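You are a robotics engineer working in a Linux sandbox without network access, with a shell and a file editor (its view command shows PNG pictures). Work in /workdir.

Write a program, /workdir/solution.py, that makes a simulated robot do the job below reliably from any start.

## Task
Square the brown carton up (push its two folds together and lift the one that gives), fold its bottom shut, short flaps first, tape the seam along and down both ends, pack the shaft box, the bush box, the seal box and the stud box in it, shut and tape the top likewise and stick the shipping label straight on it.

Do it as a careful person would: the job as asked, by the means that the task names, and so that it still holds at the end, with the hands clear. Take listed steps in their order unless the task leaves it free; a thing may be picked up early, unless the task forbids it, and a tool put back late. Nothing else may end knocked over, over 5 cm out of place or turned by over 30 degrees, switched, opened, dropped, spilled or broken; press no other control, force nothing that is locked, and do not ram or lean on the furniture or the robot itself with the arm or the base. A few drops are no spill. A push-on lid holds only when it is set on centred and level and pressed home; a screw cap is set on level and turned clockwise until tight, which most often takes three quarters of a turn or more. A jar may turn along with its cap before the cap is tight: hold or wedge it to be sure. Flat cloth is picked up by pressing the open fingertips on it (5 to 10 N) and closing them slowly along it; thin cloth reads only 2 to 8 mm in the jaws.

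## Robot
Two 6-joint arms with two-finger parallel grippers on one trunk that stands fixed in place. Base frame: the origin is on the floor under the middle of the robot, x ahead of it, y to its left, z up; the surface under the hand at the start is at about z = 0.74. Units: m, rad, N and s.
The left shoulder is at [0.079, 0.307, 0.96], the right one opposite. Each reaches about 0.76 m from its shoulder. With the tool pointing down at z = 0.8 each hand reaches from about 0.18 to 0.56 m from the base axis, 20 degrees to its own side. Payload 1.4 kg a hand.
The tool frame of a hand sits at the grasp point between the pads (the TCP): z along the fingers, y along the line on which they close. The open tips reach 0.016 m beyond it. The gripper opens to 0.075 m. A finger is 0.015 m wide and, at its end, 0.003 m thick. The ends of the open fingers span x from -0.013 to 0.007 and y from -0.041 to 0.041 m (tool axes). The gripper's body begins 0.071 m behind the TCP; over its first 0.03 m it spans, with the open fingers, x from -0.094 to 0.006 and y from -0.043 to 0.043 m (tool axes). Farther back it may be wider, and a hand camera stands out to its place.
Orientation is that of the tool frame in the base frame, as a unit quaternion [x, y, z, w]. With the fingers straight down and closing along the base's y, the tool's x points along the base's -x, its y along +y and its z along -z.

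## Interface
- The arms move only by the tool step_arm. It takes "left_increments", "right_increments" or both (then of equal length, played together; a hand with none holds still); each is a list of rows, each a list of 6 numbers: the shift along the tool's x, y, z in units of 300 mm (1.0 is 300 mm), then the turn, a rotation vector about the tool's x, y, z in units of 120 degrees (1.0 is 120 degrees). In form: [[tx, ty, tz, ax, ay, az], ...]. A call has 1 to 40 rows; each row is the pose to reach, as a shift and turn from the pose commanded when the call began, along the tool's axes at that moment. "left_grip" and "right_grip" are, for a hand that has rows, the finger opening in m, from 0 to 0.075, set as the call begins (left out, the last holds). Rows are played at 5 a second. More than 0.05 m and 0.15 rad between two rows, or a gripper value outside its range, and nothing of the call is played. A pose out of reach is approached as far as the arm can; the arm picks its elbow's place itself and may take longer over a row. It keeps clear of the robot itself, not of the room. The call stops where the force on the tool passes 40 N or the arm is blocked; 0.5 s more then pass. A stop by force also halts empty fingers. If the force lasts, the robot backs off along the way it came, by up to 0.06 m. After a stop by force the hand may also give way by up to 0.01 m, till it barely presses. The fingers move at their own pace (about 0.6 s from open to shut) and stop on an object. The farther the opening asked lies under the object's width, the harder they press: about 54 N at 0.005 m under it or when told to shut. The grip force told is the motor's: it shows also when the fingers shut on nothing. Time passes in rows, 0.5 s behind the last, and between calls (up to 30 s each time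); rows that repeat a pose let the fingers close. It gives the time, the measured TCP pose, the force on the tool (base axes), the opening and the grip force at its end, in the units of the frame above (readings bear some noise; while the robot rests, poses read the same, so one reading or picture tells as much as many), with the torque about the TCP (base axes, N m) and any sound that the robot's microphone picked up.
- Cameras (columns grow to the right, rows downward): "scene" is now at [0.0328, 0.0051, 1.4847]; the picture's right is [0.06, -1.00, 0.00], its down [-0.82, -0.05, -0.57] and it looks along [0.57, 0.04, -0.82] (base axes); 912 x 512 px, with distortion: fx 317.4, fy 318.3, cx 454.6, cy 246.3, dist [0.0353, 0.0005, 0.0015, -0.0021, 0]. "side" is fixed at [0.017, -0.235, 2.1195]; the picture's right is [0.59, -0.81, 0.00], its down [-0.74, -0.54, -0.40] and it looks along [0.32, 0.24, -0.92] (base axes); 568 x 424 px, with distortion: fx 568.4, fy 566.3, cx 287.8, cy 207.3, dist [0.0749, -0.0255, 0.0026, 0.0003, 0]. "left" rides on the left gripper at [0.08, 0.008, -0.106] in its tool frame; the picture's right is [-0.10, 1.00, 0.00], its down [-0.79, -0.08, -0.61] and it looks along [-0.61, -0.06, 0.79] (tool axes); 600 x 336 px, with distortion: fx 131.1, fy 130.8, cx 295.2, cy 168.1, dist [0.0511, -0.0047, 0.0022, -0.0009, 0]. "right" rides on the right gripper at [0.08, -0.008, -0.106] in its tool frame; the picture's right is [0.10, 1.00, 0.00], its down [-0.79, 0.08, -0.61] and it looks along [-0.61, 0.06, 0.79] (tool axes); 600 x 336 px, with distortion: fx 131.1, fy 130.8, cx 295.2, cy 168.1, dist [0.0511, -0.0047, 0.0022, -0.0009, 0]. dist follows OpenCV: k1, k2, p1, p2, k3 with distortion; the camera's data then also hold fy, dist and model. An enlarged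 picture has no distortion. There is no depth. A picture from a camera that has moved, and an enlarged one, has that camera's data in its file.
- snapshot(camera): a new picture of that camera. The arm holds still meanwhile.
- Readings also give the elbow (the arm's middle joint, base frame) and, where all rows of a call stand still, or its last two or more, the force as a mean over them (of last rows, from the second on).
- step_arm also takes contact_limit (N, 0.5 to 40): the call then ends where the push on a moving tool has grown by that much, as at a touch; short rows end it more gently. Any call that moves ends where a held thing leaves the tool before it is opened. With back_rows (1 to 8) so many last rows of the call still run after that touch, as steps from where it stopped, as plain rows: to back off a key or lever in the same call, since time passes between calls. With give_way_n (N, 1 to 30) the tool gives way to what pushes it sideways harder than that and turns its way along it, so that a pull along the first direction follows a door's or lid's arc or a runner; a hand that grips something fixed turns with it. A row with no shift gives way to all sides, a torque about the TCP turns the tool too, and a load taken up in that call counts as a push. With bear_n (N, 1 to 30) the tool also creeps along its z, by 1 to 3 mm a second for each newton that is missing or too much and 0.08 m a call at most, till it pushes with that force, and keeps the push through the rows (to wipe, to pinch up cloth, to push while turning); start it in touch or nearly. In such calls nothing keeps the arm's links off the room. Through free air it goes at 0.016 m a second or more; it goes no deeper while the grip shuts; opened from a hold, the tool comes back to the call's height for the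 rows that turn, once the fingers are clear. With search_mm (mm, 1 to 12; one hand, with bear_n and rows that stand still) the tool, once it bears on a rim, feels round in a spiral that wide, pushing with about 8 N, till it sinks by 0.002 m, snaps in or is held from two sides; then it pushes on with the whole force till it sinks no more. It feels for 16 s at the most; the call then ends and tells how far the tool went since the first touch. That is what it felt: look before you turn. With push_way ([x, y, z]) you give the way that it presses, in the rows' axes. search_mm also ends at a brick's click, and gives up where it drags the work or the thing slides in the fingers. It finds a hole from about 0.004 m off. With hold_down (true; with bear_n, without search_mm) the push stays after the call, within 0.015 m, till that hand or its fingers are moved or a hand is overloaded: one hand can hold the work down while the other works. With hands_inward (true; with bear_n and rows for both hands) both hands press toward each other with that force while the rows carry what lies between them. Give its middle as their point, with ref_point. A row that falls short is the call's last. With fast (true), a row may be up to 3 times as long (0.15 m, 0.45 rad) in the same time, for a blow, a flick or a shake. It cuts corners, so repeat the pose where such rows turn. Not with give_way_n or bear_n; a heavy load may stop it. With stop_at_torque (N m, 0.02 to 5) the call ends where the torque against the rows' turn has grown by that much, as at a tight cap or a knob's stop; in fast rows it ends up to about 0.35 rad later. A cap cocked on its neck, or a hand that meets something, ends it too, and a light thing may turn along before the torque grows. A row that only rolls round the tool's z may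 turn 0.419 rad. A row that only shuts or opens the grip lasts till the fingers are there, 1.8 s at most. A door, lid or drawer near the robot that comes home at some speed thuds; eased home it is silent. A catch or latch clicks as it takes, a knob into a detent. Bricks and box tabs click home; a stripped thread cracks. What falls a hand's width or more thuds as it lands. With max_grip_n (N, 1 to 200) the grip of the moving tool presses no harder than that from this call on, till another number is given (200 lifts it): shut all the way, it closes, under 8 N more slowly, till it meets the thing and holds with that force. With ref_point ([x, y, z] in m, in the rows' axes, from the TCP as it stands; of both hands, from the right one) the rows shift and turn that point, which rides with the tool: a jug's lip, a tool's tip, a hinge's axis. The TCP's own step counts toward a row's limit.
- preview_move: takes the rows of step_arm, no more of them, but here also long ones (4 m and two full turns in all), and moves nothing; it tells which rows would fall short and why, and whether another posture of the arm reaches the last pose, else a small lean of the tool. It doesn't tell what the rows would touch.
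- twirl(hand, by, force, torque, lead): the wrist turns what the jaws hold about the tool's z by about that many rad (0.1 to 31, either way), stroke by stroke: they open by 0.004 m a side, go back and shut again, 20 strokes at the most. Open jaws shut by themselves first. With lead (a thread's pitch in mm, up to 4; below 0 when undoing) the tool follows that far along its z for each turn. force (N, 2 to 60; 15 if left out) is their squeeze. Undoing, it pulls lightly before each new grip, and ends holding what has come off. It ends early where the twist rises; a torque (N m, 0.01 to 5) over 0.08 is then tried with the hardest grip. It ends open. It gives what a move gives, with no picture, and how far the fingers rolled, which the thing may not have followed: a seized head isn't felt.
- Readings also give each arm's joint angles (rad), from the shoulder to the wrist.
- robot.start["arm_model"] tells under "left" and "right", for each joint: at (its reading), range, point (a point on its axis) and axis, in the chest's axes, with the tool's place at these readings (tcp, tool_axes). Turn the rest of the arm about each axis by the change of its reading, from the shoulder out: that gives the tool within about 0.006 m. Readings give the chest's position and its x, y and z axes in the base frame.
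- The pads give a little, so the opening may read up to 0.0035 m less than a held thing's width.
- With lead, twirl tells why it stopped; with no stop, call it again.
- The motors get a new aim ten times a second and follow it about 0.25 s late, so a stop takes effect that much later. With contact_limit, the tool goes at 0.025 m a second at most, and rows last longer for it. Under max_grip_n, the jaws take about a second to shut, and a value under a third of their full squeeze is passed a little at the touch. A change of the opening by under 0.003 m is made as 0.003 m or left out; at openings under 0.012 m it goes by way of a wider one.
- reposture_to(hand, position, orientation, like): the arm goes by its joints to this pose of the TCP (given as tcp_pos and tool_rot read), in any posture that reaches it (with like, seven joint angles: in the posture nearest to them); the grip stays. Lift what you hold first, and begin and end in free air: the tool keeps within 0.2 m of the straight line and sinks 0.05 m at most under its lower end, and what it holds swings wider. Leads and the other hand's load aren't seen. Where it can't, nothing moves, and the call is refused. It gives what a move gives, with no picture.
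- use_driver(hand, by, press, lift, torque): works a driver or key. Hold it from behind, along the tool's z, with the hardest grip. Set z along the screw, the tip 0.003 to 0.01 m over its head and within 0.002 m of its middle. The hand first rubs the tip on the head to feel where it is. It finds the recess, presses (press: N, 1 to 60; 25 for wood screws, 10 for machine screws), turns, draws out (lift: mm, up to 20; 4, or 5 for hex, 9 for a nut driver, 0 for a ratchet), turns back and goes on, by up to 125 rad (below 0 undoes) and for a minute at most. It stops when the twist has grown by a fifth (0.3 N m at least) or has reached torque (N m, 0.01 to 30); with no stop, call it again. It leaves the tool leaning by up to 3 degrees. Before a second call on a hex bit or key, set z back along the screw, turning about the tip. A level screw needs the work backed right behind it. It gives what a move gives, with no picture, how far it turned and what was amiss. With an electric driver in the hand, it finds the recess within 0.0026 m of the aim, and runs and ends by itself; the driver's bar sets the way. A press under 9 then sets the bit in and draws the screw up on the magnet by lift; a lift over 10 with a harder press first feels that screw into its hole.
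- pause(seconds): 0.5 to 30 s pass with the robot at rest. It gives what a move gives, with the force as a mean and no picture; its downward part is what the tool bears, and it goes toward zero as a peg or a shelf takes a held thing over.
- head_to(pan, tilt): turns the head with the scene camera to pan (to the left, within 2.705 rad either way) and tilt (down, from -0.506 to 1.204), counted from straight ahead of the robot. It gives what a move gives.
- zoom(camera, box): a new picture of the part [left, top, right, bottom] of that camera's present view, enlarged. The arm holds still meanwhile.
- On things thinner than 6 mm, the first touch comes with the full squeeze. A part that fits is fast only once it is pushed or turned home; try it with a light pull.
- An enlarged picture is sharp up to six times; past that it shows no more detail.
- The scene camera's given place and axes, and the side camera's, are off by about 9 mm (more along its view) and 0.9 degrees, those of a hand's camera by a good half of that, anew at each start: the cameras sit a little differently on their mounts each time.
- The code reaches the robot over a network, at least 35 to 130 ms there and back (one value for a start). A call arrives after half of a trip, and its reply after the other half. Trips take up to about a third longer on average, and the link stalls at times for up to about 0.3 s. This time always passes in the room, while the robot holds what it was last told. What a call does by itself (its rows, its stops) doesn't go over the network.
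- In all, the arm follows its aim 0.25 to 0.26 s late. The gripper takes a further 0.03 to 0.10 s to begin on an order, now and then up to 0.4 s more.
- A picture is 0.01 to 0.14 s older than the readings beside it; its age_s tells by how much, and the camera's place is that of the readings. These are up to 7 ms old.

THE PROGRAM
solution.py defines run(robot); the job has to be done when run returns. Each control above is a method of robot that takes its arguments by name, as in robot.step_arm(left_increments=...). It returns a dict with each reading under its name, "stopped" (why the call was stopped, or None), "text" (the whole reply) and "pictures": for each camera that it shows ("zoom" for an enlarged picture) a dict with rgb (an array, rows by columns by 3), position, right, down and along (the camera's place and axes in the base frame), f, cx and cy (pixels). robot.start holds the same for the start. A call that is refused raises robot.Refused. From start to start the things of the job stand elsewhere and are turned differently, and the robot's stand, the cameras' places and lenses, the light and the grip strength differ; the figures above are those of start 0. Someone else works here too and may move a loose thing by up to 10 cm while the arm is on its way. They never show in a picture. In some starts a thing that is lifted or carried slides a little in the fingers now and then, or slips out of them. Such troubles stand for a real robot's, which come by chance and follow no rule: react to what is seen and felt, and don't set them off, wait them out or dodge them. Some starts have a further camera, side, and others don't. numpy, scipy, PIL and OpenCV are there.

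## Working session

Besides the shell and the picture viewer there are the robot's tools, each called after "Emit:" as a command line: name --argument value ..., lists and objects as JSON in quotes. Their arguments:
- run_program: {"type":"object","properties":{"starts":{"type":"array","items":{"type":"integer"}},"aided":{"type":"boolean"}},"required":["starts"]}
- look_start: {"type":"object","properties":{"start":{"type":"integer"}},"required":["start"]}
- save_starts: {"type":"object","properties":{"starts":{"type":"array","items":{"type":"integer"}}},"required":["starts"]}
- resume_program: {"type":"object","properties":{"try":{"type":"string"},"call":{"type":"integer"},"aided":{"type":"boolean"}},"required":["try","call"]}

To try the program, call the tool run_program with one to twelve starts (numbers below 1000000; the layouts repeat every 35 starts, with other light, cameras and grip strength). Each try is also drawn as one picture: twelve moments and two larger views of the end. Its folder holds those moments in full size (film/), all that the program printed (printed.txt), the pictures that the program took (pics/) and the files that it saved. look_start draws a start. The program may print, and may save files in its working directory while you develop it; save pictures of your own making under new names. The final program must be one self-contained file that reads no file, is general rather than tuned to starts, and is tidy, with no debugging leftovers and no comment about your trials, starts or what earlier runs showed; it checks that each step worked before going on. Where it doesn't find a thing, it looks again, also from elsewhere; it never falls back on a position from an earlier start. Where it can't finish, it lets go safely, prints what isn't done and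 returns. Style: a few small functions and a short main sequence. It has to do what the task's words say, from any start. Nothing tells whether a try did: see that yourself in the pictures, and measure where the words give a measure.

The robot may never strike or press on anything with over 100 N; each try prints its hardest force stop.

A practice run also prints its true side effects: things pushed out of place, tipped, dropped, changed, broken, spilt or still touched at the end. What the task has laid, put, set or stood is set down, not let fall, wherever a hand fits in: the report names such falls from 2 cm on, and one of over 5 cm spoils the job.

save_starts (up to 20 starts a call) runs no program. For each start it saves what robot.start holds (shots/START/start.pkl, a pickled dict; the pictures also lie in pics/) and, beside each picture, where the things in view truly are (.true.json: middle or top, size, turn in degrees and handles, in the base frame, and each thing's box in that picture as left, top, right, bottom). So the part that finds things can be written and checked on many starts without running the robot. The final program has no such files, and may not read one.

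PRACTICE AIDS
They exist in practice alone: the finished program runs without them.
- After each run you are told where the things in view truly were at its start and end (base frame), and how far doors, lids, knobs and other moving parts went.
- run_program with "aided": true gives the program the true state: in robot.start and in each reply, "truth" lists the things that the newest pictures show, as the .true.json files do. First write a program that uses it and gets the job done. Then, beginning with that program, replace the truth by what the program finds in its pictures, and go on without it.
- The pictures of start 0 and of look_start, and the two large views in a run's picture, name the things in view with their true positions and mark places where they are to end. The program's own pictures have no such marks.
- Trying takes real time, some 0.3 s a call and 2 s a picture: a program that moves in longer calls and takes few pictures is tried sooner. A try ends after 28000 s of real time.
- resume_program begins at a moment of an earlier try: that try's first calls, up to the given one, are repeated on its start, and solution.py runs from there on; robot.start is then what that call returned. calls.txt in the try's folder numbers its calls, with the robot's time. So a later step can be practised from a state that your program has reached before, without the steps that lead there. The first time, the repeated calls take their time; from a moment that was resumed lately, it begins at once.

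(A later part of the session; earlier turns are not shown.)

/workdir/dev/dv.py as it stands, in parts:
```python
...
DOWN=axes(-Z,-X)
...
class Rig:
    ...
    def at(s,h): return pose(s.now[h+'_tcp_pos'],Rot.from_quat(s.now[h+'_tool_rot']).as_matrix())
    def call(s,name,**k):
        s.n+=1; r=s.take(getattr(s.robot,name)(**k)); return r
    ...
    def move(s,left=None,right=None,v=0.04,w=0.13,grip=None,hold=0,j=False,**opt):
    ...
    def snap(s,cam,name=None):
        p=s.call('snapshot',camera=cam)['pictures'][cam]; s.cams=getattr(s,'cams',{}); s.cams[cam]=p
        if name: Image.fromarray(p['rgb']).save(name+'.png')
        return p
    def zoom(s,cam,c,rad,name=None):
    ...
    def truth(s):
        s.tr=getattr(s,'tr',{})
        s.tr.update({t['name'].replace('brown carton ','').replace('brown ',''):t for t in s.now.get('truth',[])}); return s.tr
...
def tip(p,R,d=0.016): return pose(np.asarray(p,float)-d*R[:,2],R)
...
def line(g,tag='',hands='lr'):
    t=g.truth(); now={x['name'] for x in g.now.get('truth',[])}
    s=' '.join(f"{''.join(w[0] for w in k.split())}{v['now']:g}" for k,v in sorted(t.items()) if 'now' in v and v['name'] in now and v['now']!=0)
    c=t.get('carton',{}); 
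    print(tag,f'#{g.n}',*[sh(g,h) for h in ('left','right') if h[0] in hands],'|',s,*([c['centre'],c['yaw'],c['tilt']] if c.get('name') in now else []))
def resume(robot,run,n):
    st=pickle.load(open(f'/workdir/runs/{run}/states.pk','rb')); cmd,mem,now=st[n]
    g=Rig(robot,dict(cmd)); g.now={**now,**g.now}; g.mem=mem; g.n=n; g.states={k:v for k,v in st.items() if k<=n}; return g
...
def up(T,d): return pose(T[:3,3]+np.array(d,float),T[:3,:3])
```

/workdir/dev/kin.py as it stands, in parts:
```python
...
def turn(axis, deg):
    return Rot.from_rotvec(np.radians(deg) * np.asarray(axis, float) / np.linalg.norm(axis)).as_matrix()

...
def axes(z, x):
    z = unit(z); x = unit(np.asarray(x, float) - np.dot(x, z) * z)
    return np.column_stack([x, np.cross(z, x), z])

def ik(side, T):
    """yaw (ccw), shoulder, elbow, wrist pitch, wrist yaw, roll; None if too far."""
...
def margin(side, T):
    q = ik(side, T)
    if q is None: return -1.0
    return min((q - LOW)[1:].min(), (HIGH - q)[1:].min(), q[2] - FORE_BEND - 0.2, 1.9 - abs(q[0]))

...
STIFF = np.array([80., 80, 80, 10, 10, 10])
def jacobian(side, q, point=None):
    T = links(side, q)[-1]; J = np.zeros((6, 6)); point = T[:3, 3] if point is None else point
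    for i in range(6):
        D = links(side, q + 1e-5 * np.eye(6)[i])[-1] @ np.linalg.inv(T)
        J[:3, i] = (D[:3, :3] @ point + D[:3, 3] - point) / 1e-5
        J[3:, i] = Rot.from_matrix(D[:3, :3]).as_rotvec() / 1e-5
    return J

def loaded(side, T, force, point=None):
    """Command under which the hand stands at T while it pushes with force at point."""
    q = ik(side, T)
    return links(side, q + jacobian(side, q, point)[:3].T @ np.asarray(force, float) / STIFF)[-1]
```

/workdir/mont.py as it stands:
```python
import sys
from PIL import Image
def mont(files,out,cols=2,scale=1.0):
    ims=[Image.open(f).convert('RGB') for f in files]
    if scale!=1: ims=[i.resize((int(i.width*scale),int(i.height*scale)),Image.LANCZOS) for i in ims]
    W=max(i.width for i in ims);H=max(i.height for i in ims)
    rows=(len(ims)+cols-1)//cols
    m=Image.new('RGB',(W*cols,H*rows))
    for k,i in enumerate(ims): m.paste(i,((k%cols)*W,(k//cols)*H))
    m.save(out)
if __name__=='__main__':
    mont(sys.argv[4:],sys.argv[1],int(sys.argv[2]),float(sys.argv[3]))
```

Emit:
resume_program --try "018_start31" --call 56 --aided true

```text
start 31: the program ran to its end; ended at 184 s after 11 calls; force stops 0; side effects: spares carton right is still touched; spares carton left is still touched; picture: runs/019_start31/film.png
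truly, at the start (base frame, m): brown carton middle [0.357, 0.168, 0.742], turned -90.0 degrees; shaft box middle [0.648, 0.315, 0.765], turned 13.0 degrees; brown carton inside top [0.313, 0.167, 0.828], turned -90.0 degrees; bush box middle [0.5, 0.406, 0.757], turned 10.0 degrees; seal box middle [0.57, 0.203, 0.753], turned 54.0 degrees; stud box middle [0.367, 0.39, 0.754], turned -4.0 degrees; shipping label middle [0.3, -0.462, 0.815], turned -118.0 degrees; brown carton back bottom flap middle [0.265, -0.003, 0.752], turned to 0.0 degrees (shut 90.0, open 0.0); brown carton back wall middle [0.359, -0.002, 0.752], turned to 178.0 degrees (shut 90.0, open 0.0); brown carton left bottom flap middle [0.267, 0.202, 0.749], turned to 0.0 degrees (shut 90.0, open 0.0); brown carton left wall middle [0.357, 0.203, 0.749], turned to 2.0 degrees (shut 90.0, open 0.0); brown carton back top flap middle [0.452, -0.001, 0.752], turned to 0.0 degrees (shut 90.0, open 0.0); brown carton front bottom flap middle [0.264, 0.167, 0.742], turned to 0.0 degrees (shut 90.0, open 0.0); brown carton left top flap middle [0.447, 0.204, 0.749], turned to 0.0 degrees (shut 90.0, open 0.0); brown carton front top flap middle [0.451, 0.168, 0.742], turned to 0.0 degrees (shut 90.0, open 0.0); red tape gun middle [0.48, -0.273, 0.769], turned 5.0 degrees
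truly, at the end (base frame, m): brown carton middle [0.354, 0.085, 0.784], turned -82.0 degrees; shaft box middle [0.648, 0.315, 0.765], turned 13.0 degrees; bush box middle [0.5, 0.406, 0.757], turned 10.0 degrees; seal box middle [0.57, 0.203, 0.753], turned 54.0 degrees; stud box middle [0.366, 0.389, 0.754], turned -4.0 degrees; shipping label middle [0.3, -0.462, 0.815], turned -118.0 degrees; brown carton right wall middle [0.373, -0.049, 0.911], turned to 54.1 degrees (shut 90.0, open 0.0); brown carton right top flap middle [0.462, -0.036, 0.911], turned to 0.0 degrees (shut 90.0, open 0.0); brown carton right bottom flap middle [0.284, -0.061, 0.911], turned to -0.0 degrees (shut 90.0, open 0.0); brown carton left wall middle [0.341, 0.177, 0.826], turned to 54.1 degrees (shut 90.0, open 0.0); brown carton back wall middle [0.36, 0.043, 0.952], turned to 125.9 degrees (shut 90.0, open 0.0); brown carton left top flap middle [0.43, 0.189, 0.826], turned to 0.3 degrees (shut 90.0, open 0.0); brown carton back top flap middle [0.453, 0.056, 0.952], turned to 0.1 degrees (shut 90.0, open 0.0); brown carton back bottom flap middle [0.267, 0.03, 0.952], turned to 0.1 degrees (shut 90.0, open 0.0); brown carton left bottom flap middle [0.252, 0.164, 0.826], turned to 0.0 degrees (shut 90.0, open 0.0); brown carton front bottom flap middle [0.261, 0.072, 0.785], turned to 1.1 degrees (shut 90.0, open 0.0)
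truly, parts that move: brown carton back bottom flap turns from 90 (shut) to 0 (open) degrees: 0 at the start, 0 to 0.1 on the way, 0.1 at the end; brown carton back wall turns from 90 (shut) to 0 (open) degrees: 178 at the start, 86 to 178 on the way, 125.9 at the end; brown carton left bottom flap turns from 90 (shut) to 0 (open) degrees: 0 at the start, 0 to 0 on the way, 0 at the end; brown carton left wall turns from 90 (shut) to 0 (open) degrees: 2 at the start, 2 to 94 on the way, 54.1 at the end; brown carton back top flap turns from 90 (shut) to 0 (open) degrees: 0 at the start, 0 to 0.1 on the way, 0.1 at the end; brown carton front bottom flap turns from 90 (shut) to 0 (open) degrees: 0 at the start, 0 to 1.1 on the way, 1.1 at the end; brown carton left top flap turns from 90 (shut) to 0 (open) degrees: 0 at the start, 0 to 0.3 on the way, 0.3 at the end; brown carton front top flap turns from 90 (shut) to 0 (open) degrees: 0 at the start, 0 to 0 on the way, 0 at the end
p-62 #59 L(369,183,922) d(14,16,-7) r(2,-1,5) F(-1,9,-1) o75 R(381,-82,926) d(6,-27,-23) r(-8,-0,-3) F(-0,-10,-1) o0 | bw89.6 ltf0.3 lw90.4 rw90.4 [0.373, 0.046, 0.807] -89.0 4
p-59 #60 L(370,183,923) d(14,16,-7) r(3,-1,5) F(-1,9,-6) o75 R(382,-82,926) d(6,-27,-23) r(-8,-0,-3) F(0,-9,-1) o0 | bw89.7 ltf0.3 lw90.3 rw90.3 [0.367, 0.046, 0.808] -89.0 7
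p-55 #61 L(359,170,928) d(2,3,-3) r(1,-0,1) F(-2,-1,0) o75 R(376,-66,938) d(0,-11,-12) r(-3,0,-1) F(-1,-4,-0) o0 | bbf0.1 btf0.1 bw126.4 fbf1.1 ltf0.3 lw53.6 rw53.6 [0.354, 0.083, 0.784] -82.0 21
p-50 #63 L(360,169,932) d(2,2,-1) r(-0,-0,1) F(-0,1,-0) o75 R(376,-65,939) d(0,-10,-10) r(-3,0,-1) F(-0,-3,-2) o0 | bbf0.1 btf0.1 bw126.5 fbf1.1 ltf0.3 lw53.5 rw53.5 [0.354, 0.084, 0.784] -82.0 21
p-45 #65 L(360,169,934) d(0,2,0) r(-0,0,0) F(-0,1,-1) o75 R(375,-64,940) d(-0,-10,-10) r(-3,0,-1) F(-0,-2,-1) o0 | bbf0.1 btf0.1 bw126.5 fbf1.1 ltf0.3 lw53.5 rw53.5 [0.354, 0.085, 0.785] -82.0 21
p-40 #67 L(362,169,935) d(1,2,0) r(0,-0,0) F(1,3,0) o75 R(375,-63,940) d(-1,-9,-9) r(-3,0,-1) F(-0,-3,-1) o0 | bbf0.1 btf0.1 bw125.9 fbf1.1 ltf0.3 lw54.1 rw54.1 [0.354, 0.085, 0.784] -82.0 21
```

```bash
cd /workdir; d=$(ls -d runs/*|tail -1); python3 mont.py v/a.png 2 0.9 $d/a.png $d/p55.png $d/p50.png $d/p45.png
```

```text
(no output)
```

View /workdir/v/a.png

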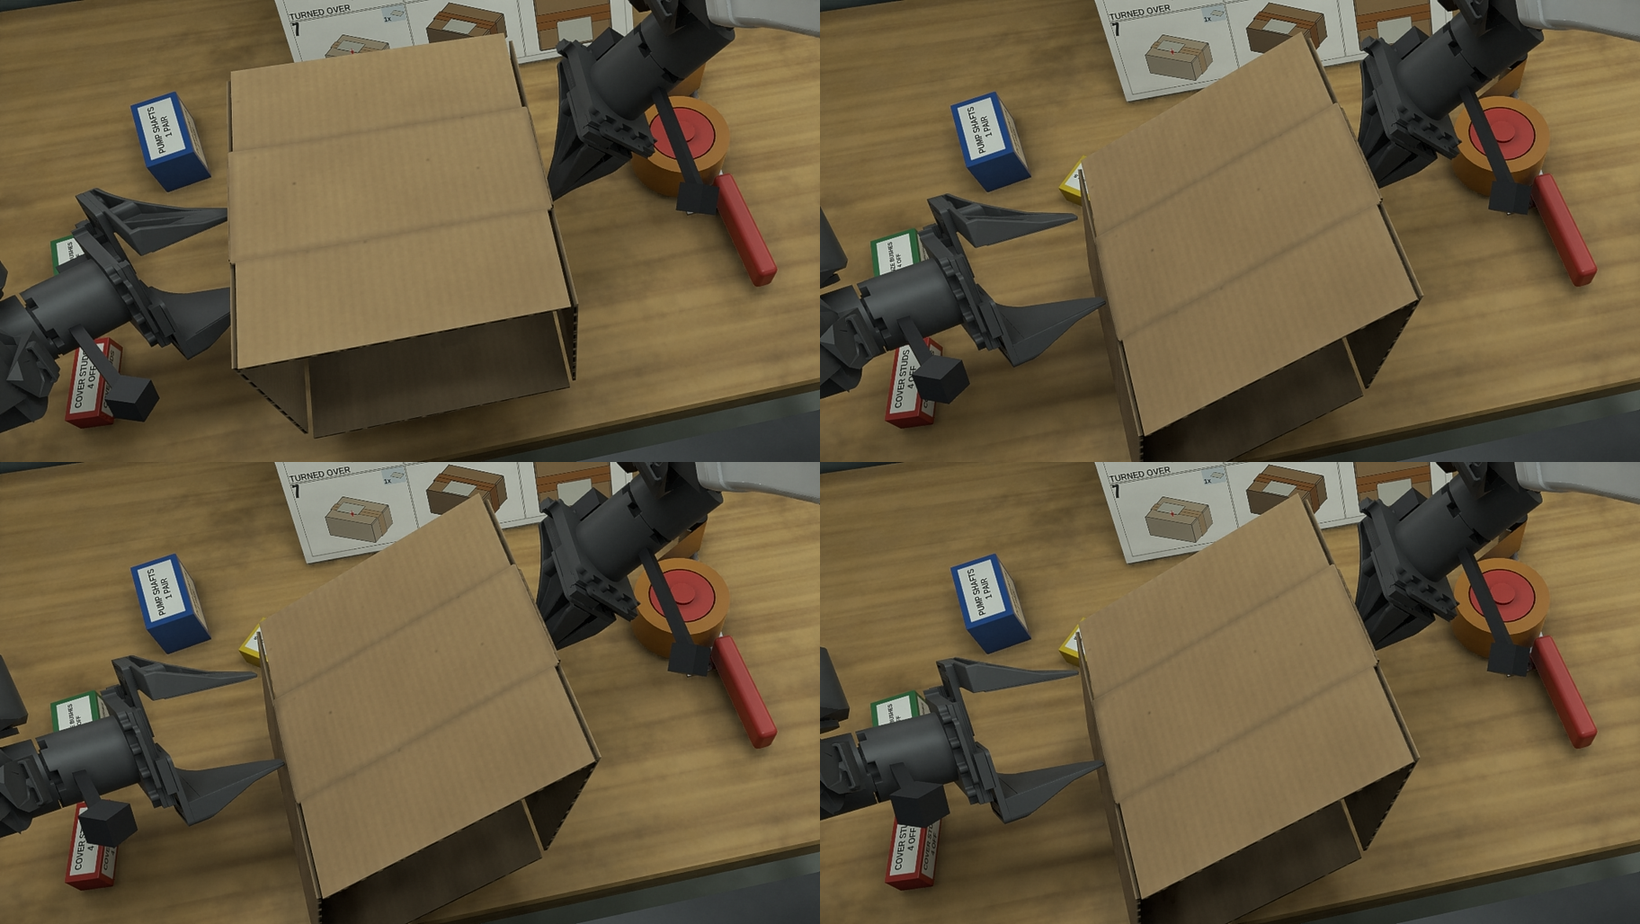

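```bash
cd /workdir; cat > solution.py <<'E'
import sys; sys.path.insert(0,'/workdir/dev')
from dv import *
def both(c,p,s=55,out=0,F=0,half=0.12):
    R=turn(Y,p)@axes([0,-np.sin(np.radians(s)),-np.cos(np.radians(s))],Z)
    P=np.array(c)+(half+out)*Y; Q=np.array(c)-(half+out)*Y
    return dict(left=loaded('left',tip(P-0.007*R[:,0]*0,R),-F*Y,P),right=loaded('right',tip(Q,turn(X,45)@DOWN),F*Y,Q))
def run(robot):
    g=resume(robot,'018_start31',56); F=10
    c2=np.array([0.38,0.05,0.92]); g.snap('scene')
    for i in range(3): g.call('pause',seconds=6); line(g,'hold','')
    for F in (8,6,5,4,3,2,1,0,-1):
        g.move(**both(c2,-65,F=F),v=0.003,hold=5); line(g,f'F{F}')
    g.end()
E
```

```text
(no output)
```

Emit:
resume_program --try "018_start31" --call 56 --aided true

```text
start 31: the program ran to its end; ended at 213 s after 13 calls; force stops 0; side effects: none; picture: runs/020_start31/film.png
truly, at the start (base frame, m): brown carton middle [0.357, 0.168, 0.742], turned -90.0 degrees; shaft box middle [0.648, 0.315, 0.765], turned 13.0 degrees; brown carton inside top [0.313, 0.167, 0.828], turned -90.0 degrees; bush box middle [0.5, 0.406, 0.757], turned 10.0 degrees; seal box middle [0.57, 0.203, 0.753], turned 54.0 degrees; stud box middle [0.367, 0.39, 0.754], turned -4.0 degrees; shipping label middle [0.3, -0.462, 0.815], turned -118.0 degrees; brown carton back bottom flap middle [0.265, -0.003, 0.752], turned to 0.0 degrees (shut 90.0, open 0.0); brown carton back wall middle [0.359, -0.002, 0.752], turned to 178.0 degrees (shut 90.0, open 0.0); brown carton left bottom flap middle [0.267, 0.202, 0.749], turned to 0.0 degrees (shut 90.0, open 0.0); brown carton left wall middle [0.357, 0.203, 0.749], turned to 2.0 degrees (shut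 90.0, open 0.0); brown carton back top flap middle [0.452, -0.001, 0.752], turned to 0.0 degrees (shut 90.0, open 0.0); brown carton front bottom flap middle [0.264, 0.167, 0.742], turned to 0.0 degrees (shut 90.0, open 0.0); brown carton left top flap middle [0.447, 0.204, 0.749], turned to 0.0 degrees (shut 90.0, open 0.0); brown carton front top flap middle [0.451, 0.168, 0.742], turned to 0.0 degrees (shut 90.0, open 0.0); red tape gun middle [0.48, -0.273, 0.769], turned 5.0 degrees
truly, at the end (base frame, m): brown carton middle [0.37, 0.044, 0.742], turned -89.0 degrees; shaft box middle [0.648, 0.315, 0.765], turned 13.0 degrees; bush box middle [0.5, 0.406, 0.757], turned 10.0 degrees; seal box middle [0.57, 0.203, 0.753], turned 54.0 degrees; stud box middle [0.366, 0.389, 0.754], turned -4.0 degrees; shipping label middle [0.3, -0.462, 0.815], turned -118.0 degrees; brown carton left wall middle [0.368, 0.167, 0.829], turned to 90.7 degrees (shut 90.0, open 0.0); brown carton right wall middle [0.371, -0.077, 0.829], turned to 90.7 degrees (shut 90.0, open 0.0); brown carton right top flap middle [0.461, -0.076, 0.829], turned to -0.0 degrees (shut 90.0, open 0.0); brown carton left top flap middle [0.458, 0.168, 0.829], turned to 0.3 degrees (shut 90.0, open 0.0); brown carton back wall middle [0.37, 0.046, 0.915], turned to 89.3 degrees (shut 90.0, open 0.0); brown carton left bottom flap middle [0.278, 0.166, 0.829], turned to 0.0 degrees (shut 90.0, open 0.0); brown carton right bottom flap middle [0.281, -0.078, 0.829], turned to -0.0 degrees (shut 90.0, open 0.0); brown carton back top flap middle [0.463, 0.047, 0.915], turned to 0.1 degrees (shut 90.0, open 0.0); brown carton back bottom flap middle [0.276, 0.045, 0.915], turned to 0.2 degrees (shut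 90.0, open 0.0); brown carton front top flap middle [0.463, 0.045, 0.742], turned to 0.8 degrees (shut 90.0, open 0.0)
truly, parts that move: brown carton back bottom flap turns from 90 (shut) to 0 (open) degrees: 0 at the start, 0 to 0.2 on the way, 0.2 at the end; brown carton back wall turns from 90 (shut) to 0 (open) degrees: 178 at the start, 88.6 to 178 on the way, 89.3 at the end; brown carton left bottom flap turns from 90 (shut) to 0 (open) degrees: 0 at the start, 0 to 0 on the way, 0 at the end; brown carton left wall turns from 90 (shut) to 0 (open) degrees: 2 at the start, 2 to 91.4 on the way, 90.7 at the end; brown carton back top flap turns from 90 (shut) to 0 (open) degrees: 0 at the start, 0 to 0.1 on the way, 0.1 at the end; brown carton front bottom flap turns from 90 (shut) to 0 (open) degrees: 0 at the start, 0 to 0.1 on the way, 0.1 at the end; brown carton left top flap turns from 90 (shut) to 0 (open) degrees: 0 at the start, 0 to 0.3 on the way, 0.3 at the end; brown carton front top flap turns from 90 (shut) to 0 (open) degrees: 0 at the start, 0 to 1.2 on the way, 0.8 at the end
hold #58 | bw88.7 ftf1.2 ltf0.3 lw91.3 rw91.3
hold #59 | bw88.9 ftf1.2 ltf0.3 lw91.2 rw91.1
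hold #60 | bw89 ftf1.2 ltf0.3 lw91 rw91
F8 #61 L(369,183,922) d(11,13,-5) r(2,-0,4) F(-0,9,-1) o75 R(382,-83,928) d(6,-23,-18) r(-6,-0,-3) F(0,-8,-2) o0 | bw90.1 fbf0.1 ltf0.3 lw89.9 rw89.9
F6 #62 L(371,183,923) d(9,10,-4) r(1,-0,3) F(-1,7,-1) o75 R(382,-83,928) d(5,-18,-14) r(-5,-0,-2) F(-0,-6,-0) o0 | bw90.2 fbf0.1 ltf0.3 lw89.8 rw89.8
F5 #63 L(371,184,922) d(7,9,-4) r(1,0,3) F(-1,5,-2) o75 R(382,-84,928) d(4,-16,-12) r(-4,-0,-2) F(1,-5,-0) o0 | bw90.4 fbf0.1 ltf0.3 lw89.6 rw89.6
F4 #64 L(371,184,922) d(6,7,-4) r(1,0,2) F(-0,5,-1) o75 R(382,-84,928) d(3,-14,-11) r(-4,-0,-2) F(-0,-4,-0) o0 | bw90.4 fbf0.1 ltf0.3 lw89.6 rw89.6
F3 #65 L(372,184,922) d(5,6,-3) r(1,0,2) F(-1,3,-1) o75 R(381,-84,928) d(2,-11,-8) r(-3,-0,-1) F(0,-3,-1) o0 | bw90.3 fbf0.1 ltf0.3 lw89.7 rw89.7
F2 #66 L(372,184,921) d(3,4,-3) r(1,0,2) F(0,2,-1) o75 R(381,-84,928) d(2,-9,-6) r(-2,-0,-1) F(0,-2,-1) o0 | bw90.3 fbf0.1 ltf0.3 lw89.7 rw89.7
F1 #67 L(373,185,922) d(3,3,-3) r(1,0,1) F(0,2,-0) o75 R(381,-84,928) d(2,-6,-5) r(-2,-0,-1) F(1,-2,0) o0 | bw90 fbf0.1 ltf0.3 lw90 rw90
F0 #68 L(373,185,922) d(1,1,-1) r(0,0,1) F(-0,-0,1) o75 R(380,-85,928) d(0,-3,-3) r(-1,-0,-0) F(-0,0,0) o0 | bbf0.2 btf0.1 bw89.3 ftf0.8 ltf0.3 lw90.7 rw90.7
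F-1 #69 L(374,185,923) d(0,0,-0) r(0,0,0) F(1,-1,-1) o75 R(380,-85,929) d(-1,-0,-1) r(-0,-0,-0) F(0,1,1) o0 | bbf0.2 btf0.1 bw89.3 ftf0.8 ltf0.3 lw90.7 rw90.7
```

```bash
cd /workdir; cat > solution.py <<'E'
import sys; sys.path.insert(0,'/workdir/dev')
from dv import *
def both(c,p,s=55,out=0,F=0,half=0.12):
    R=turn(Y,p)@axes([0,-np.sin(np.radians(s)),-np.cos(np.radians(s))],Z)
    P=np.array(c)+(half+out)*Y; Q=np.array(c)-(half+out)*Y
    return dict(left=loaded('left',tip(P-0.007*R[:,0]*0,R),-F*Y,P),right=loaded('right',tip(Q,turn(X,45)@DOWN),F*Y,Q))
def run(robot):
    g=resume(robot,'018_start31',56); F=6
    c2=np.array([0.38,0.05,0.92]); g.snap('scene')
    def ln(t):
        line(g,t); tr=g.truth(); print('      lw',tr['left wall']['centre'],'rw',tr['right wall']['centre'],tr['left wall']['axis'])
    for d in ([0,0.03,0],[0,-0.03,0],[0,0.03,0],[0,0,0]):
        g.move(**both(c2+d,-65,F=F),v=0.01); ln('carry')
    for p in (-62,-59,-56,-53,-50,-45,-40,-30):
        g.move(**both(c2,p,F=F),w=0.02); ln(f'p{p}')
    g.end()
E
```

```text
(no output)
```

Emit:
resume_program --try "018_start31" --call 56 --aided true

```text
start 31: the program ran to its end; ended at 193 s after 13 calls; force stops 0; side effects: spares carton right is still touched; spares carton left is still touched; picture: runs/021_start31/film.png
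truly, at the start (base frame, m): brown carton middle [0.357, 0.168, 0.742], turned -90.0 degrees; shaft box middle [0.648, 0.315, 0.765], turned 13.0 degrees; brown carton inside top [0.313, 0.167, 0.828], turned -90.0 degrees; bush box middle [0.5, 0.406, 0.757], turned 10.0 degrees; seal box middle [0.57, 0.203, 0.753], turned 54.0 degrees; stud box middle [0.367, 0.39, 0.754], turned -4.0 degrees; shipping label middle [0.3, -0.462, 0.815], turned -118.0 degrees; brown carton back bottom flap middle [0.265, -0.003, 0.752], turned to 0.0 degrees (shut 90.0, open 0.0); brown carton back wall middle [0.359, -0.002, 0.752], turned to 178.0 degrees (shut 90.0, open 0.0); brown carton left bottom flap middle [0.267, 0.202, 0.749], turned to 0.0 degrees (shut 90.0, open 0.0); brown carton left wall middle [0.357, 0.203, 0.749], turned to 2.0 degrees (shut 90.0, open 0.0); brown carton back top flap middle [0.452, -0.001, 0.752], turned to 0.0 degrees (shut 90.0, open 0.0); brown carton front bottom flap middle [0.264, 0.167, 0.742], turned to 0.0 degrees (shut 90.0, open 0.0); brown carton left top flap middle [0.447, 0.204, 0.749], turned to 0.0 degrees (shut 90.0, open 0.0); brown carton front top flap middle [0.451, 0.168, 0.742], turned to 0.0 degrees (shut 90.0, open 0.0); red tape gun middle [0.48, -0.273, 0.769], turned 5.0 degrees
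truly, at the end (base frame, m): shaft box middle [0.648, 0.315, 0.765], turned 13.0 degrees; bush box middle [0.5, 0.406, 0.757], turned 10.0 degrees; seal box middle [0.57, 0.203, 0.753], turned 54.0 degrees; stud box middle [0.366, 0.389, 0.754], turned -4.0 degrees; shipping label middle [0.3, -0.462, 0.815], turned -118.0 degrees; brown carton right wall middle [0.378, -0.061, 0.894], turned to 66.8 degrees (shut 90.0, open 0.0); brown carton right top flap middle [0.467, -0.05, 0.893], turned to -0.0 degrees (shut 90.0, open 0.0); brown carton right bottom flap middle [0.289, -0.072, 0.893], turned to -0.0 degrees (shut 90.0, open 0.0); brown carton left wall middle [0.35, 0.172, 0.828], turned to 66.8 degrees (shut 90.0, open 0.0); brown carton left top flap middle [0.44, 0.182, 0.828], turned to 0.3 degrees (shut 90.0, open 0.0); brown carton back wall middle [0.365, 0.045, 0.947], turned to 113.2 degrees (shut 90.0, open 0.0); brown carton back top flap middle [0.458, 0.056, 0.947], turned to 0.2 degrees (shut 90.0, open 0.0); brown carton left bottom flap middle [0.261, 0.161, 0.828], turned to 0.0 degrees (shut 90.0, open 0.0); brown carton back bottom flap middle [0.272, 0.034, 0.947], turned to 0.1 degrees (shut 90.0, open 0.0); brown carton front top flap middle [0.456, 0.077, 0.776], turned to 1.2 degrees (shut 90.0, open 0.0); brown carton front bottom flap middle [0.27, 0.054, 0.775], turned to 1.1 degrees (shut 90.0, open 0.0)
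truly, parts that move: brown carton back bottom flap turns from 90 (shut) to 0 (open) degrees: 0 at the start, 0 to 0.1 on the way, 0.1 at the end; brown carton back wall turns from 90 (shut) to 0 (open) degrees: 178 at the start, 88.6 to 178 on the way, 113.2 at the end; brown carton left bottom flap turns from 90 (shut) to 0 (open) degrees: 0 at the start, 0 to 0 on the way, 0 at the end; brown carton left wall turns from 90 (shut) to 0 (open) degrees: 2 at the start, 2 to 91.4 on the way, 66.8 at the end; brown carton back top flap turns from 90 (shut) to 0 (open) degrees: 0 at the start, 0 to 0.2 on the way, 0.2 at the end; brown carton front bottom flap turns from 90 (shut) to 0 (open) degrees: 0 at the start, 0 to 1.1 on the way, 1.1 at the end; brown carton left top flap turns from 90 (shut) to 0 (open) degrees: 0 at the start, 0 to 0.3 on the way, 0.3 at the end; brown carton front top flap turns from 90 (shut) to 0 (open) degrees: 0 at the start, 0 to 1.2 on the way, 1.2 at the end
 | bw90.6 fbf0.1 ltf0.3 lw89.4 rw89.4
      lw [0.379, 0.14, 0.895] rw [0.381, -0.104, 0.896] [-1.0, -0.01, 0.02]
carry #60 L(371,212,920) d(9,9,-7) r(2,-0,3) F(3,4,-5) o75 R(380,-54,930) d(2,-20,-12) r(-4,0,-2) F(-6,-7,-2) o0 | bw90.9 fbf0.1 ftf1.2 ltf0.3 lw89.1 rw89.1
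      lw [0.38, 0.196, 0.893] rw [0.38, -0.047, 0.898] [-1.0, 0.0, 0.02]
carry #61 L(372,184,922) d(10,10,-4) r(1,-0,3) F(-1,9,0) o75 R(383,-83,925) d(5,-18,-17) r(-5,-0,-2) F(-2,-5,-1) o0 | bw89.6 ftf1.2 ltf0.3 lw90.4 rw90.4
      lw [0.381, 0.169, 0.895] rw [0.382, -0.075, 0.893] [-1.0, 0.0, 0.01]
p-62 #62 L(371,184,922) d(9,10,-5) r(2,-0,3) F(1,5,-2) o75 R(383,-83,926) d(5,-18,-17) r(-5,-0,-2) F(1,-6,-1) o0 | bw90.2 fbf0.1 ltf0.3 lw89.8 rw89.8
      lw [0.378, 0.169, 0.893] rw [0.381, -0.075, 0.893] [-1.0, -0.01, 0.07]
p-59 #63 L(370,183,922) d(8,10,-6) r(2,-0,3) F(-1,5,-3) o75 R(383,-83,926) d(5,-18,-17) r(-5,-0,-2) F(1,-7,-0) o0 | bw90 fbf0.1 ltf0.3 lw90 rw90
      lw [0.377, 0.168, 0.894] rw [0.38, -0.075, 0.893] [-0.99, -0.01, 0.12]
p-56 #64 L(366,178,925) d(3,4,-4) r(1,-0,2) F(-0,2,-4) o75 R(379,-77,929) d(1,-12,-13) r(-4,0,-1) F(1,-3,-0) o0 | bbf0.1 btf0.2 bw111.5 fbf1.1 ftf1.2 ltf0.3 lw68.5 rw68.5
      lw [0.351, 0.169, 0.828] rw [0.379, -0.065, 0.89] [-0.99, -0.12, 0.0]
p-53 #65 L(366,178,926) d(2,4,-3) r(1,-0,1) F(-2,2,-1) o75 R(379,-76,930) d(1,-11,-13) r(-3,0,-1) F(1,-2,-1) o0 | bbf0.1 btf0.2 bw111.6 fbf1.1 ftf1.2 ltf0.3 lw68.4 rw68.4
      lw [0.351, 0.169, 0.828] rw [0.378, -0.064, 0.891] [-0.99, -0.12, 0.0]
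p-50 #66 L(366,177,928) d(2,3,-2) r(1,-0,1) F(-4,0,-1) o75 R(380,-76,930) d(2,-11,-12) r(-3,0,-1) F(2,-3,-0) o0 | bbf0.1 btf0.2 bw112.2 fbf1.1 ftf1.2 ltf0.3 lw67.8 rw67.8
      lw [0.351, 0.17, 0.828] rw [0.379, -0.064, 0.891] [-0.99, -0.12, 0.0]
p-45 #67 L(367,177,930) d(2,3,-1) r(0,-0,1) F(-2,3,1) o75 R(379,-76,931) d(2,-10,-11) r(-3,0,-1) F(2,-3,0) o0 | bbf0.1 btf0.2 bw112.4 fbf1.1 ftf1.2 ltf0.3 lw67.6 rw67.6
      lw [0.351, 0.17, 0.828] rw [0.379, -0.063, 0.892] [-0.99, -0.12, 0.0]
p-40 #68 L(367,176,932) d(1,3,0) r(0,-0,1) F(-2,2,1) o75 R(379,-75,931) d(1,-10,-11) r(-3,0,-1) F(1,-3,-1) o0 | bbf0.1 btf0.2 bw113.1 fbf1.1 ftf1.2 ltf0.3 lw66.9 rw66.9
      lw [0.351, 0.171, 0.828] rw [0.379, -0.062, 0.893] [-0.99, -0.12, 0.0]
p-30 #69 L(369,175,932) d(1,2,-1) r(0,-0,0) F(-5,-4,1) o75 R(379,-74,932) d(1,-9,-10) r(-2,0,-1) F(1,-3,-1) o0 | bbf0.1 btf0.2 bw113.2 fbf1.1 ftf1.2 ltf0.3 lw66.8 rw66.8
      lw [0.35, 0.172, 0.828] rw [0.378, -0.061, 0.894] [-0.99, -0.12, 0.0]
```

```bash
cd /workdir/dev; python3 - <<'E'
from dv import *
def hand(side,c,p,s,roll,half=0.12):
    sg=1 if side=='left' else -1
    z=np.array([0,-sg*np.sin(np.radians(s)),-np.cos(np.radians(s))]); R=turn(Y,p)@axes(z,Z)@turn(Z,roll)
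    return tip(np.array(c)+sg*half*Y,R)
for s in (45,55):
  for roll in (-90,-60,-30,0,30,60,90):
    print(s,roll,' '.join(f'{margin("right",hand("right",c,p,s,roll)):5.2f}' for c,p in (([0.356,0.14,0.85],-60),([0.38,0.05,0.92],-60),([0.38,0.05,0.92],-20),([0.38,0.05,0.92],15),([0.38,0.05,0.88],30))))
E
cd ..; cat > solution.py <<'E'
import sys; sys.path.insert(0,'/workdir/dev')
from dv import *
def both(c,p,s=55,out=0,F=0,half=0.12):
    R=turn(Y,p)@axes([0,-np.sin(np.radians(s)),-np.cos(np.radians(s))],Z)
    R2=turn(Y,p+8)@axes([0,np.sin(np.radians(s)),-np.cos(np.radians(s))],Z)@turn(Z,60)
    P=np.array(c)+(half+out)*Y; Q=np.array(c)-(half+out)*Y
    return dict(left=loaded('left',tip(P,R),-F*Y,P),right=loaded('right',tip(Q,R2),F*Y,Q))
def run(robot):
    g=resume(robot,'017_start31',49); c=np.array([0.356,0.14,0.85]); F=8
    b=both(c,-65,out=0.04)
    g.move(left=[up(b['left'],[0,0,0.03]),b['left']],right=[up(b['right'],[0,-0.03,0.05]),b['right']],grip={'left':0.075},j=True); g.snap('scene'); line(g,'pre')
    g.move(**both(c,-65),v=0.015); line(g,'touch')
    g.move(**both(c,-65,F=F),v=0.01); line(g,'sq')
    g.zoom('scene',c,0.25,'a')
    c2=np.array([0.38,0.05,0.92])
    g.move(**both(c+0.06*Z,-65,F=F),v=0.015); line(g,'up')
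    g.move(**both(c2,-65,F=F),v=0.015); line(g,'over')
    for p in (-45,-25,-5,15):
        seq=[both(c2,q,F=F) for q in np.arange(p-17.5,p+1,2.5)]
        g.move(left=[b['left'] for b in seq],right=[b['right'] for b in seq]); line(g,f'p{p}')
    g.zoom('scene',c2,0.25,'b')
    g.end()
E
```

```text
45 -90  0.44  0.41  0.89  0.49  0.29
45 -60  0.42  0.41  0.87  0.53  0.34
45 -30  0.33  0.37  0.72  0.57  0.38
45 0  0.18  0.31  0.20  0.20  0.24
45 30 -0.37 -0.22 -0.36 -0.35 -0.32
45 60 -0.92 -0.77 -0.95 -0.94 -0.89
45 90 -0.69 -0.83 -0.62 -0.63 -0.69
55 -90  0.38  0.43  0.69  0.55  0.45
55 -60  0.33  0.45  0.67  0.55  0.49
55 -30  0.23  0.43  0.66  0.55  0.51
55 0  0.11  0.34  0.21  0.20  0.23
55 30 -0.34 -0.19 -0.34 -0.36 -0.33
55 60 -0.89 -0.75 -0.93 -0.95 -0.91
55 90 -0.72 -0.86 -0.65 -0.62 -0.67
```

```bash
cd /workdir; sed -i 's/@turn(Z,60)/@turn(Z,-45)/' solution.py
```

```text
(no output)
```

Emit:
resume_program --try "017_start31" --call 49 --aided true

```text
start 31: the program ran to its end; ended at 184 s after 12 calls; force stops 0; side effects: none; picture: runs/022_start31/film.png
truly, at the start (base frame, m): brown carton middle [0.357, 0.168, 0.742], turned -90.0 degrees; shaft box middle [0.648, 0.315, 0.765], turned 13.0 degrees; brown carton inside top [0.313, 0.167, 0.828], turned -90.0 degrees; bush box middle [0.5, 0.406, 0.757], turned 10.0 degrees; seal box middle [0.57, 0.203, 0.753], turned 54.0 degrees; stud box middle [0.367, 0.39, 0.754], turned -4.0 degrees; shipping label middle [0.3, -0.462, 0.815], turned -118.0 degrees; brown carton back bottom flap middle [0.265, -0.003, 0.752], turned to 0.0 degrees (shut 90.0, open 0.0); brown carton back wall middle [0.359, -0.002, 0.752], turned to 178.0 degrees (shut 90.0, open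 0.0); brown carton left bottom flap middle [0.267, 0.202, 0.749], turned to 0.0 degrees (shut 90.0, open 0.0); brown carton left wall middle [0.357, 0.203, 0.749], turned to 2.0 degrees (shut 90.0, open 0.0); brown carton back top flap middle [0.452, -0.001, 0.752], turned to 0.0 degrees (shut 90.0, open 0.0); brown carton front bottom flap middle [0.264, 0.167, 0.742], turned to 0.0 degrees (shut 90.0, open 0.0); brown carton left top flap middle [0.447, 0.204, 0.749], turned to 0.0 degrees (shut 90.0, open 0.0); brown carton front top flap middle [0.451, 0.168, 0.742], turned to 0.0 degrees (shut 90.0, open 0.0); red tape gun middle [0.48, -0.273, 0.769], turned 5.0 degrees
truly, at the end (base frame, m): brown carton middle [0.357, 0.025, 0.742], turned -89.0 degrees; shaft box middle [0.648, 0.315, 0.765], turned 13.0 degrees; bush box middle [0.5, 0.406, 0.757], turned 10.0 degrees; seal box middle [0.57, 0.203, 0.753], turned 54.0 degrees; stud box middle [0.366, 0.389, 0.754], turned -4.0 degrees; shipping label middle [0.3, -0.462, 0.815], turned -118.0 degrees; brown carton back wall middle [0.357, 0.031, 0.915], turned to 88.1 degrees (shut 90.0, open 0.0); brown carton right wall middle [0.359, -0.094, 0.829], turned to 91.9 degrees (shut 90.0, open 0.0); brown carton left wall middle [0.354, 0.15, 0.829], turned to 91.9 degrees (shut 90.0, open 0.0); brown carton back top flap middle [0.451, 0.033, 0.915], turned to 0.3 degrees (shut 90.0, open 0.0); brown carton left top flap middle [0.444, 0.152, 0.829], turned to 0.3 degrees (shut 90.0, open 0.0); brown carton right top flap middle [0.449, -0.092, 0.829], turned to -0.0 degrees (shut 90.0, open 0.0); brown carton back bottom flap middle [0.263, 0.029, 0.915], turned to 0.2 degrees (shut 90.0, open 0.0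); brown carton right bottom flap middle [0.269, -0.096, 0.829], turned to -0.0 degrees (shut 90.0, open 0.0); brown carton left bottom flap middle [0.264, 0.148, 0.829], turned to 0.0 degrees (shut 90.0, open 0.0); brown carton front bottom flap middle [0.263, 0.023, 0.742], turned to 0.0 degrees (shut 90.0, open 0.0)
truly, parts that move: brown carton back bottom flap turns from 90 (shut) to 0 (open) degrees: 0 at the start, 0 to 0.2 on the way, 0.2 at the end; brown carton back wall turns from 90 (shut) to 0 (open) degrees: 178 at the start, 67.4 to 178 on the way, 88.1 at the end; brown carton left bottom flap turns from 90 (shut) to 0 (open) degrees: 0 at the start, 0 to 0 on the way, 0 at the end; brown carton left wall turns from 90 (shut) to 0 (open) degrees: 2 at the start, 2 to 112.6 on the way, 91.9 at the end; brown carton back top flap turns from 90 (shut) to 0 (open) degrees: 0 at the start, 0 to 0.3 on the way, 0.3 at the end; brown carton front bottom flap turns from 90 (shut) to 0 (open) degrees: 0 at the start, 0 to 0.1 on the way, 0 at the end; brown carton left top flap turns from 90 (shut) to 0 (open) degrees: 0 at the start, 0 to 0.3 on the way, 0.3 at the end; brown carton front top flap turns from 90 (shut) to 0 (open) degrees: 0 at the start, 0 to 0 on the way, 0 at the end
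pre #51 L(348,314,855) d(-0,1,1) r(1,0,0) F(-1,-5,3) o75 R(348,-35,856) d(-1,-2,1) r(-0,-0,0) F(-0,-2,4) o0 | bw86 ltf0.3 lw94 rw94 [0.356, 0.14, 0.742] -91.0 0
touch #52 L(350,277,852) d(2,4,-2) r(0,-0,0) F(-1,4,-2) o75 R(349,3,855) d(0,-4,-0) r(-1,-0,-0) F(-1,-2,2) o0 | bw91.2 ltf0.3 lw88.8 rw88.8 [0.359, 0.139, 0.742] -91.0 0
sq #53 L(347,275,852) d(10,15,-5) r(3,-2,2) F(0,4,1) o75 R(347,5,854) d(8,-19,-17) r(-4,2,-4) F(1,-9,0) o0 | bw90.1 fbf0.1 ltf0.3 lw89.9 rw89.9 [0.362, 0.137, 0.742] -89.0 0
up #55 L(346,270,916) d(7,10,-1) r(2,-1,2) F(2,4,-2) o75 R(347,8,916) d(10,-14,-15) r(-3,1,-4) F(1,-6,-4) o0 | bw72.9 fbf0.1 ltf0.3 lw107.1 rw107.1 [0.362, 0.134, 0.774] -88.0 16
over #56 L(368,179,930) d(10,9,3) r(1,-0,3) F(0,6,2) o75 R(364,-74,929) d(4,-6,-5) r(-1,0,-2) F(-2,-4,-1) o0 | bw67.4 ltf0.3 lw112.6 rw112.6 [0.367, 0.04, 0.779] -95.0 18
p-45 #57 L(362,169,931) d(-1,-1,-1) r(-0,0,0) F(-0,0,-2) o75 R(362,-68,938) d(-2,1,0) r(-0,-0,-0) F(0,0,-4) o0 | bbf0.2 btf0.3 bw88.1 ltf0.3 lw91.9 rw91.9 [0.357, 0.025, 0.742] -89.0 0
p-25 #58 L(367,170,936) d(-1,1,1) r(-0,-0,0) F(-1,-1,1) o75 R(369,-68,940) d(-1,1,0) r(-0,-0,-0) F(-7,1,0) o0 | bbf0.2 btf0.3 bw88.1 ltf0.3 lw91.9 rw91.9 [0.357, 0.025, 0.742] -89.0 0
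p-5 #59 L(373,169,938) d(-0,-0,0) r(-0,-0,-0) F(2,1,-1) o75 R(374,-69,940) d(-1,0,0) r(-0,-1,-0) F(-0,1,-1) o0 | bbf0.2 btf0.3 bw88.1 ltf0.3 lw91.9 rw91.9 [0.357, 0.025, 0.742] -89.0 0
p15 #60 L(380,170,938) d(-0,1,1) r(-0,-1,0) F(-2,-1,0) o75 R(380,-68,939) d(-1,1,1) r(-0,-1,-0) F(-3,1,1) o0 | bbf0.2 btf0.3 bw88.1 ltf0.3 lw91.9 rw91.9 [0.357, 0.025, 0.742] -89.0 0
```

```bash
cd /workdir; d=$(ls -d runs/*|tail -1); python3 mont.py v/a.png 2 0.7 $d/a.png $d/b.png
```

```text
(no output)
```

View /workdir/v/a.png

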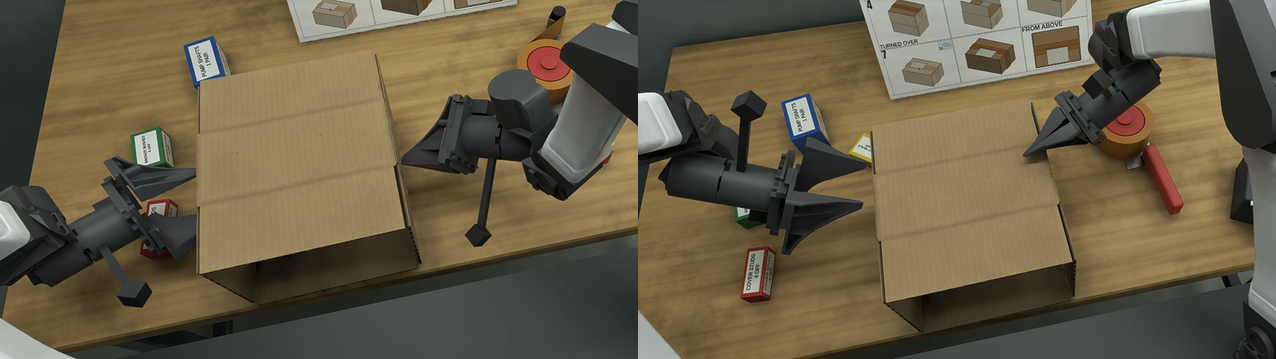

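```bash
cd /workdir; cat >> dev/dv.py <<'E'
def push(g,h,point=None):
    A=g.at(h); q=ik(h,A); tau=STIFF*(ik(h,g.cmd[h])-q); J=jacobian(h,q,A[:3,3]+0.016*A[:3,2] if point is None else point)[:3]
    w=np.array([1,1,1,3,3,3.]); return np.linalg.lstsq(J.T*w[:,None],tau*w,rcond=None)[0]
E
cat > solution.py <<'E'
import sys; sys.path.insert(0,'/workdir/dev')
from dv import *
def run(robot):
    g=Rig(robot); P=np.array([0.36,0.22,0.751]); 
    g.move(left=tip(P+0.05*Z,DOWN),right=tip([0.36,-0.02,0.85],DOWN),grip={'left':0,'right':0})
    g.move(left=loaded('left',tip(P,DOWN),-25*Z,P),v=0.01); g.snap('scene'); line(g,'hold','l')
    for name,R,o in (('down',DOWN,0),('x45',turn(X,45)@DOWN,0),('y40',turn(Y,-40)@DOWN,0),('y40open',turn(Z,90)@turn(Y,-40)@DOWN,0.05),('downopen',turn(Z,60)@DOWN,0.05)):
        Q=np.array([0.36,-0.07,0.754]); out=[]
        g.move(right=tip(Q+0.05*Z,R),grip={'right':o})
        for N in (0,15):
            z=0.02*Z*(N==0)
            g.move(right=loaded('right',tip(Q+z,R),-N*Z,Q),v=0.01)
            for d in (0.09,0):
                g.move(right=loaded('right',tip(Q+z+d*Y,R),-N*Z,Q+d*Y),v=0.005); out.append(f"{push(g,'right').round(1)} y{g.at('right')[1,3]*1000:.0f} z{g.at('right')[2,3]*1000:.0f}")
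        print(name,*out,g.truth()['carton']['centre']); g.move(right=tip(Q+0.05*Z,R))
    g.end()
E
```

```text
(no output)
```

Emit:
run_program --starts '[31]' --aided true

```text
start 31: the program ran to its end; ended at 62 s after 24 calls; force stops 1, the hardest at 42 N; side effects: spares carton back is still touched; spares carton left is still touched; picture: runs/023_start31/film.png
truly, at the start (base frame, m): brown carton middle [0.357, 0.168, 0.742], turned -90.0 degrees; shaft box middle [0.648, 0.315, 0.765], turned 13.0 degrees; brown carton inside top [0.313, 0.167, 0.828], turned -90.0 degrees; bush box middle [0.5, 0.406, 0.757], turned 10.0 degrees; seal box middle [0.57, 0.203, 0.753], turned 54.0 degrees; stud box middle [0.367, 0.39, 0.754], turned -4.0 degrees; shipping label middle [0.3, -0.462, 0.815], turned -118.0 degrees; brown carton back bottom flap middle [0.265, -0.003, 0.752], turned to 0.0 degrees (shut 90.0, open 0.0); brown carton back wall middle [0.359, -0.002, 0.752], turned to 178.0 degrees (shut 90.0, open 0.0); brown carton left bottom flap middle [0.267, 0.202, 0.749], turned to 0.0 degrees (shut 90.0, open 0.0); brown carton left wall middle [0.357, 0.203, 0.749], turned to 2.0 degrees (shut 90.0, open 0.0); brown carton back top flap middle [0.452, -0.001, 0.752], turned to 0.0 degrees (shut 90.0, open 0.0); brown carton front bottom flap middle [0.264, 0.167, 0.742], turned to 0.0 degrees (shut 90.0, open 0.0); brown carton left top flap middle [0.447, 0.204, 0.749], turned to 0.0 degrees (shut 90.0, open 0.0); brown carton front top flap middle [0.451, 0.168, 0.742], turned to 0.0 degrees (shut 90.0, open 0.0); red tape gun middle [0.48, -0.273, 0.769], turned 5.0 degrees
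truly, at the end (base frame, m): brown carton middle [0.356, 0.163, 0.746], turned -89.0 degrees; shaft box middle [0.648, 0.315, 0.765], turned 13.0 degrees; brown carton inside top [0.311, 0.159, 0.833], turned -89.0 degrees; bush box middle [0.5, 0.406, 0.757], turned 10.0 degrees; seal box middle [0.57, 0.203, 0.753], turned 54.0 degrees; stud box middle [0.367, 0.39, 0.754], turned -4.0 degrees; shipping label middle [0.3, -0.462, 0.815], turned -118.0 degrees; brown carton left wall middle [0.355, 0.198, 0.754], turned to 2.0 degrees (shut 90.0, open 0.0); brown carton back wall middle [0.36, -0.007, 0.75], turned to 178.0 degrees (shut 90.0, open 0.0); brown carton left bottom flap middle [0.265, 0.196, 0.754], turned to 0.0 degrees (shut 90.0, open 0.0); brown carton left top flap middle [0.445, 0.2, 0.754], turned to 0.0 degrees (shut 90.0, open 0.0); brown carton back bottom flap middle [0.266, -0.009, 0.75], turned to 0.0 degrees (shut 90.0, open 0.0); brown carton front bottom flap middle [0.262, 0.161, 0.746], turned to 0.0 degrees (shut 90.0, open 0.0); brown carton front top flap middle [0.449, 0.166, 0.746], turned to 0.0 degrees (shut 90.0, open 0.0); brown carton back top flap middle [0.454, -0.004, 0.75], turned to 0.0 degrees (shut 90.0, open 0.0); red tape gun middle [0.48, -0.273, 0.769], turned 5.0 degrees
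truly, parts that move: brown carton back bottom flap turns from 90 (shut) to 0 (open) degrees: 0 at the start, 0 to 0 on the way, 0 at the end; brown carton back wall turns from 90 (shut) to 0 (open) degrees: 178 at the start, 178 to 178 on the way, 178 at the end; brown carton left bottom flap turns from 90 (shut) to 0 (open) degrees: 0 at the start, 0 to 0 on the way, 0 at the end; brown carton left wall turns from 90 (shut) to 0 (open) degrees: 2 at the start, 2 to 2 on the way, 2 at the end; brown carton back top flap turns from 90 (shut) to 0 (open) degrees: 0 at the start, 0 to 0 on the way, 0 at the end; brown carton front bottom flap turns from 90 (shut) to 0 (open) degrees: 0 at the start, 0 to 0 on the way, 0 at the end; brown carton left top flap turns from 90 (shut) to 0 (open) degrees: 0 at the start, 0 to 0 on the way, 0 at the end; brown carton front top flap turns from 90 (shut) to 0 (open) degrees: 0 at the start, 0 to 0 on the way, 0 at the end
hold #3 L(353,224,762) d(4,-3,32) r(-1,-0,0) F(-4,0,23) o0 | bw178 lw2 [0.357, 0.168, 0.742] -90.0 0
down [-0.2  0.1 -0.6] y20 z792 [ 0.2 -0.1  1.1] y-70 z788 [ -2.9   9.3 -15.1] y-62 z766 [  0.    0.3 -14.4] y-74 z768 [0.357, 0.168, 0.742]
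  STOP 17 stopped in row 10 (right hand): the force on the tool passed its limit at 42 N (the readin []
x45 [ 0.1  1.1 -0.8] y7 z786 [-0.2 -1.1  1.4] y-81 z783 [0. 0. 0.] y-81 z772 [  0.3   0.9 -13.7] y-88 z758 [0.357, 0.169, 0.746]
  STOP 24  ["row 9 (row 9: the arm would meet the robot's body; short by 0.008 m and 0.017 rad)"]
```

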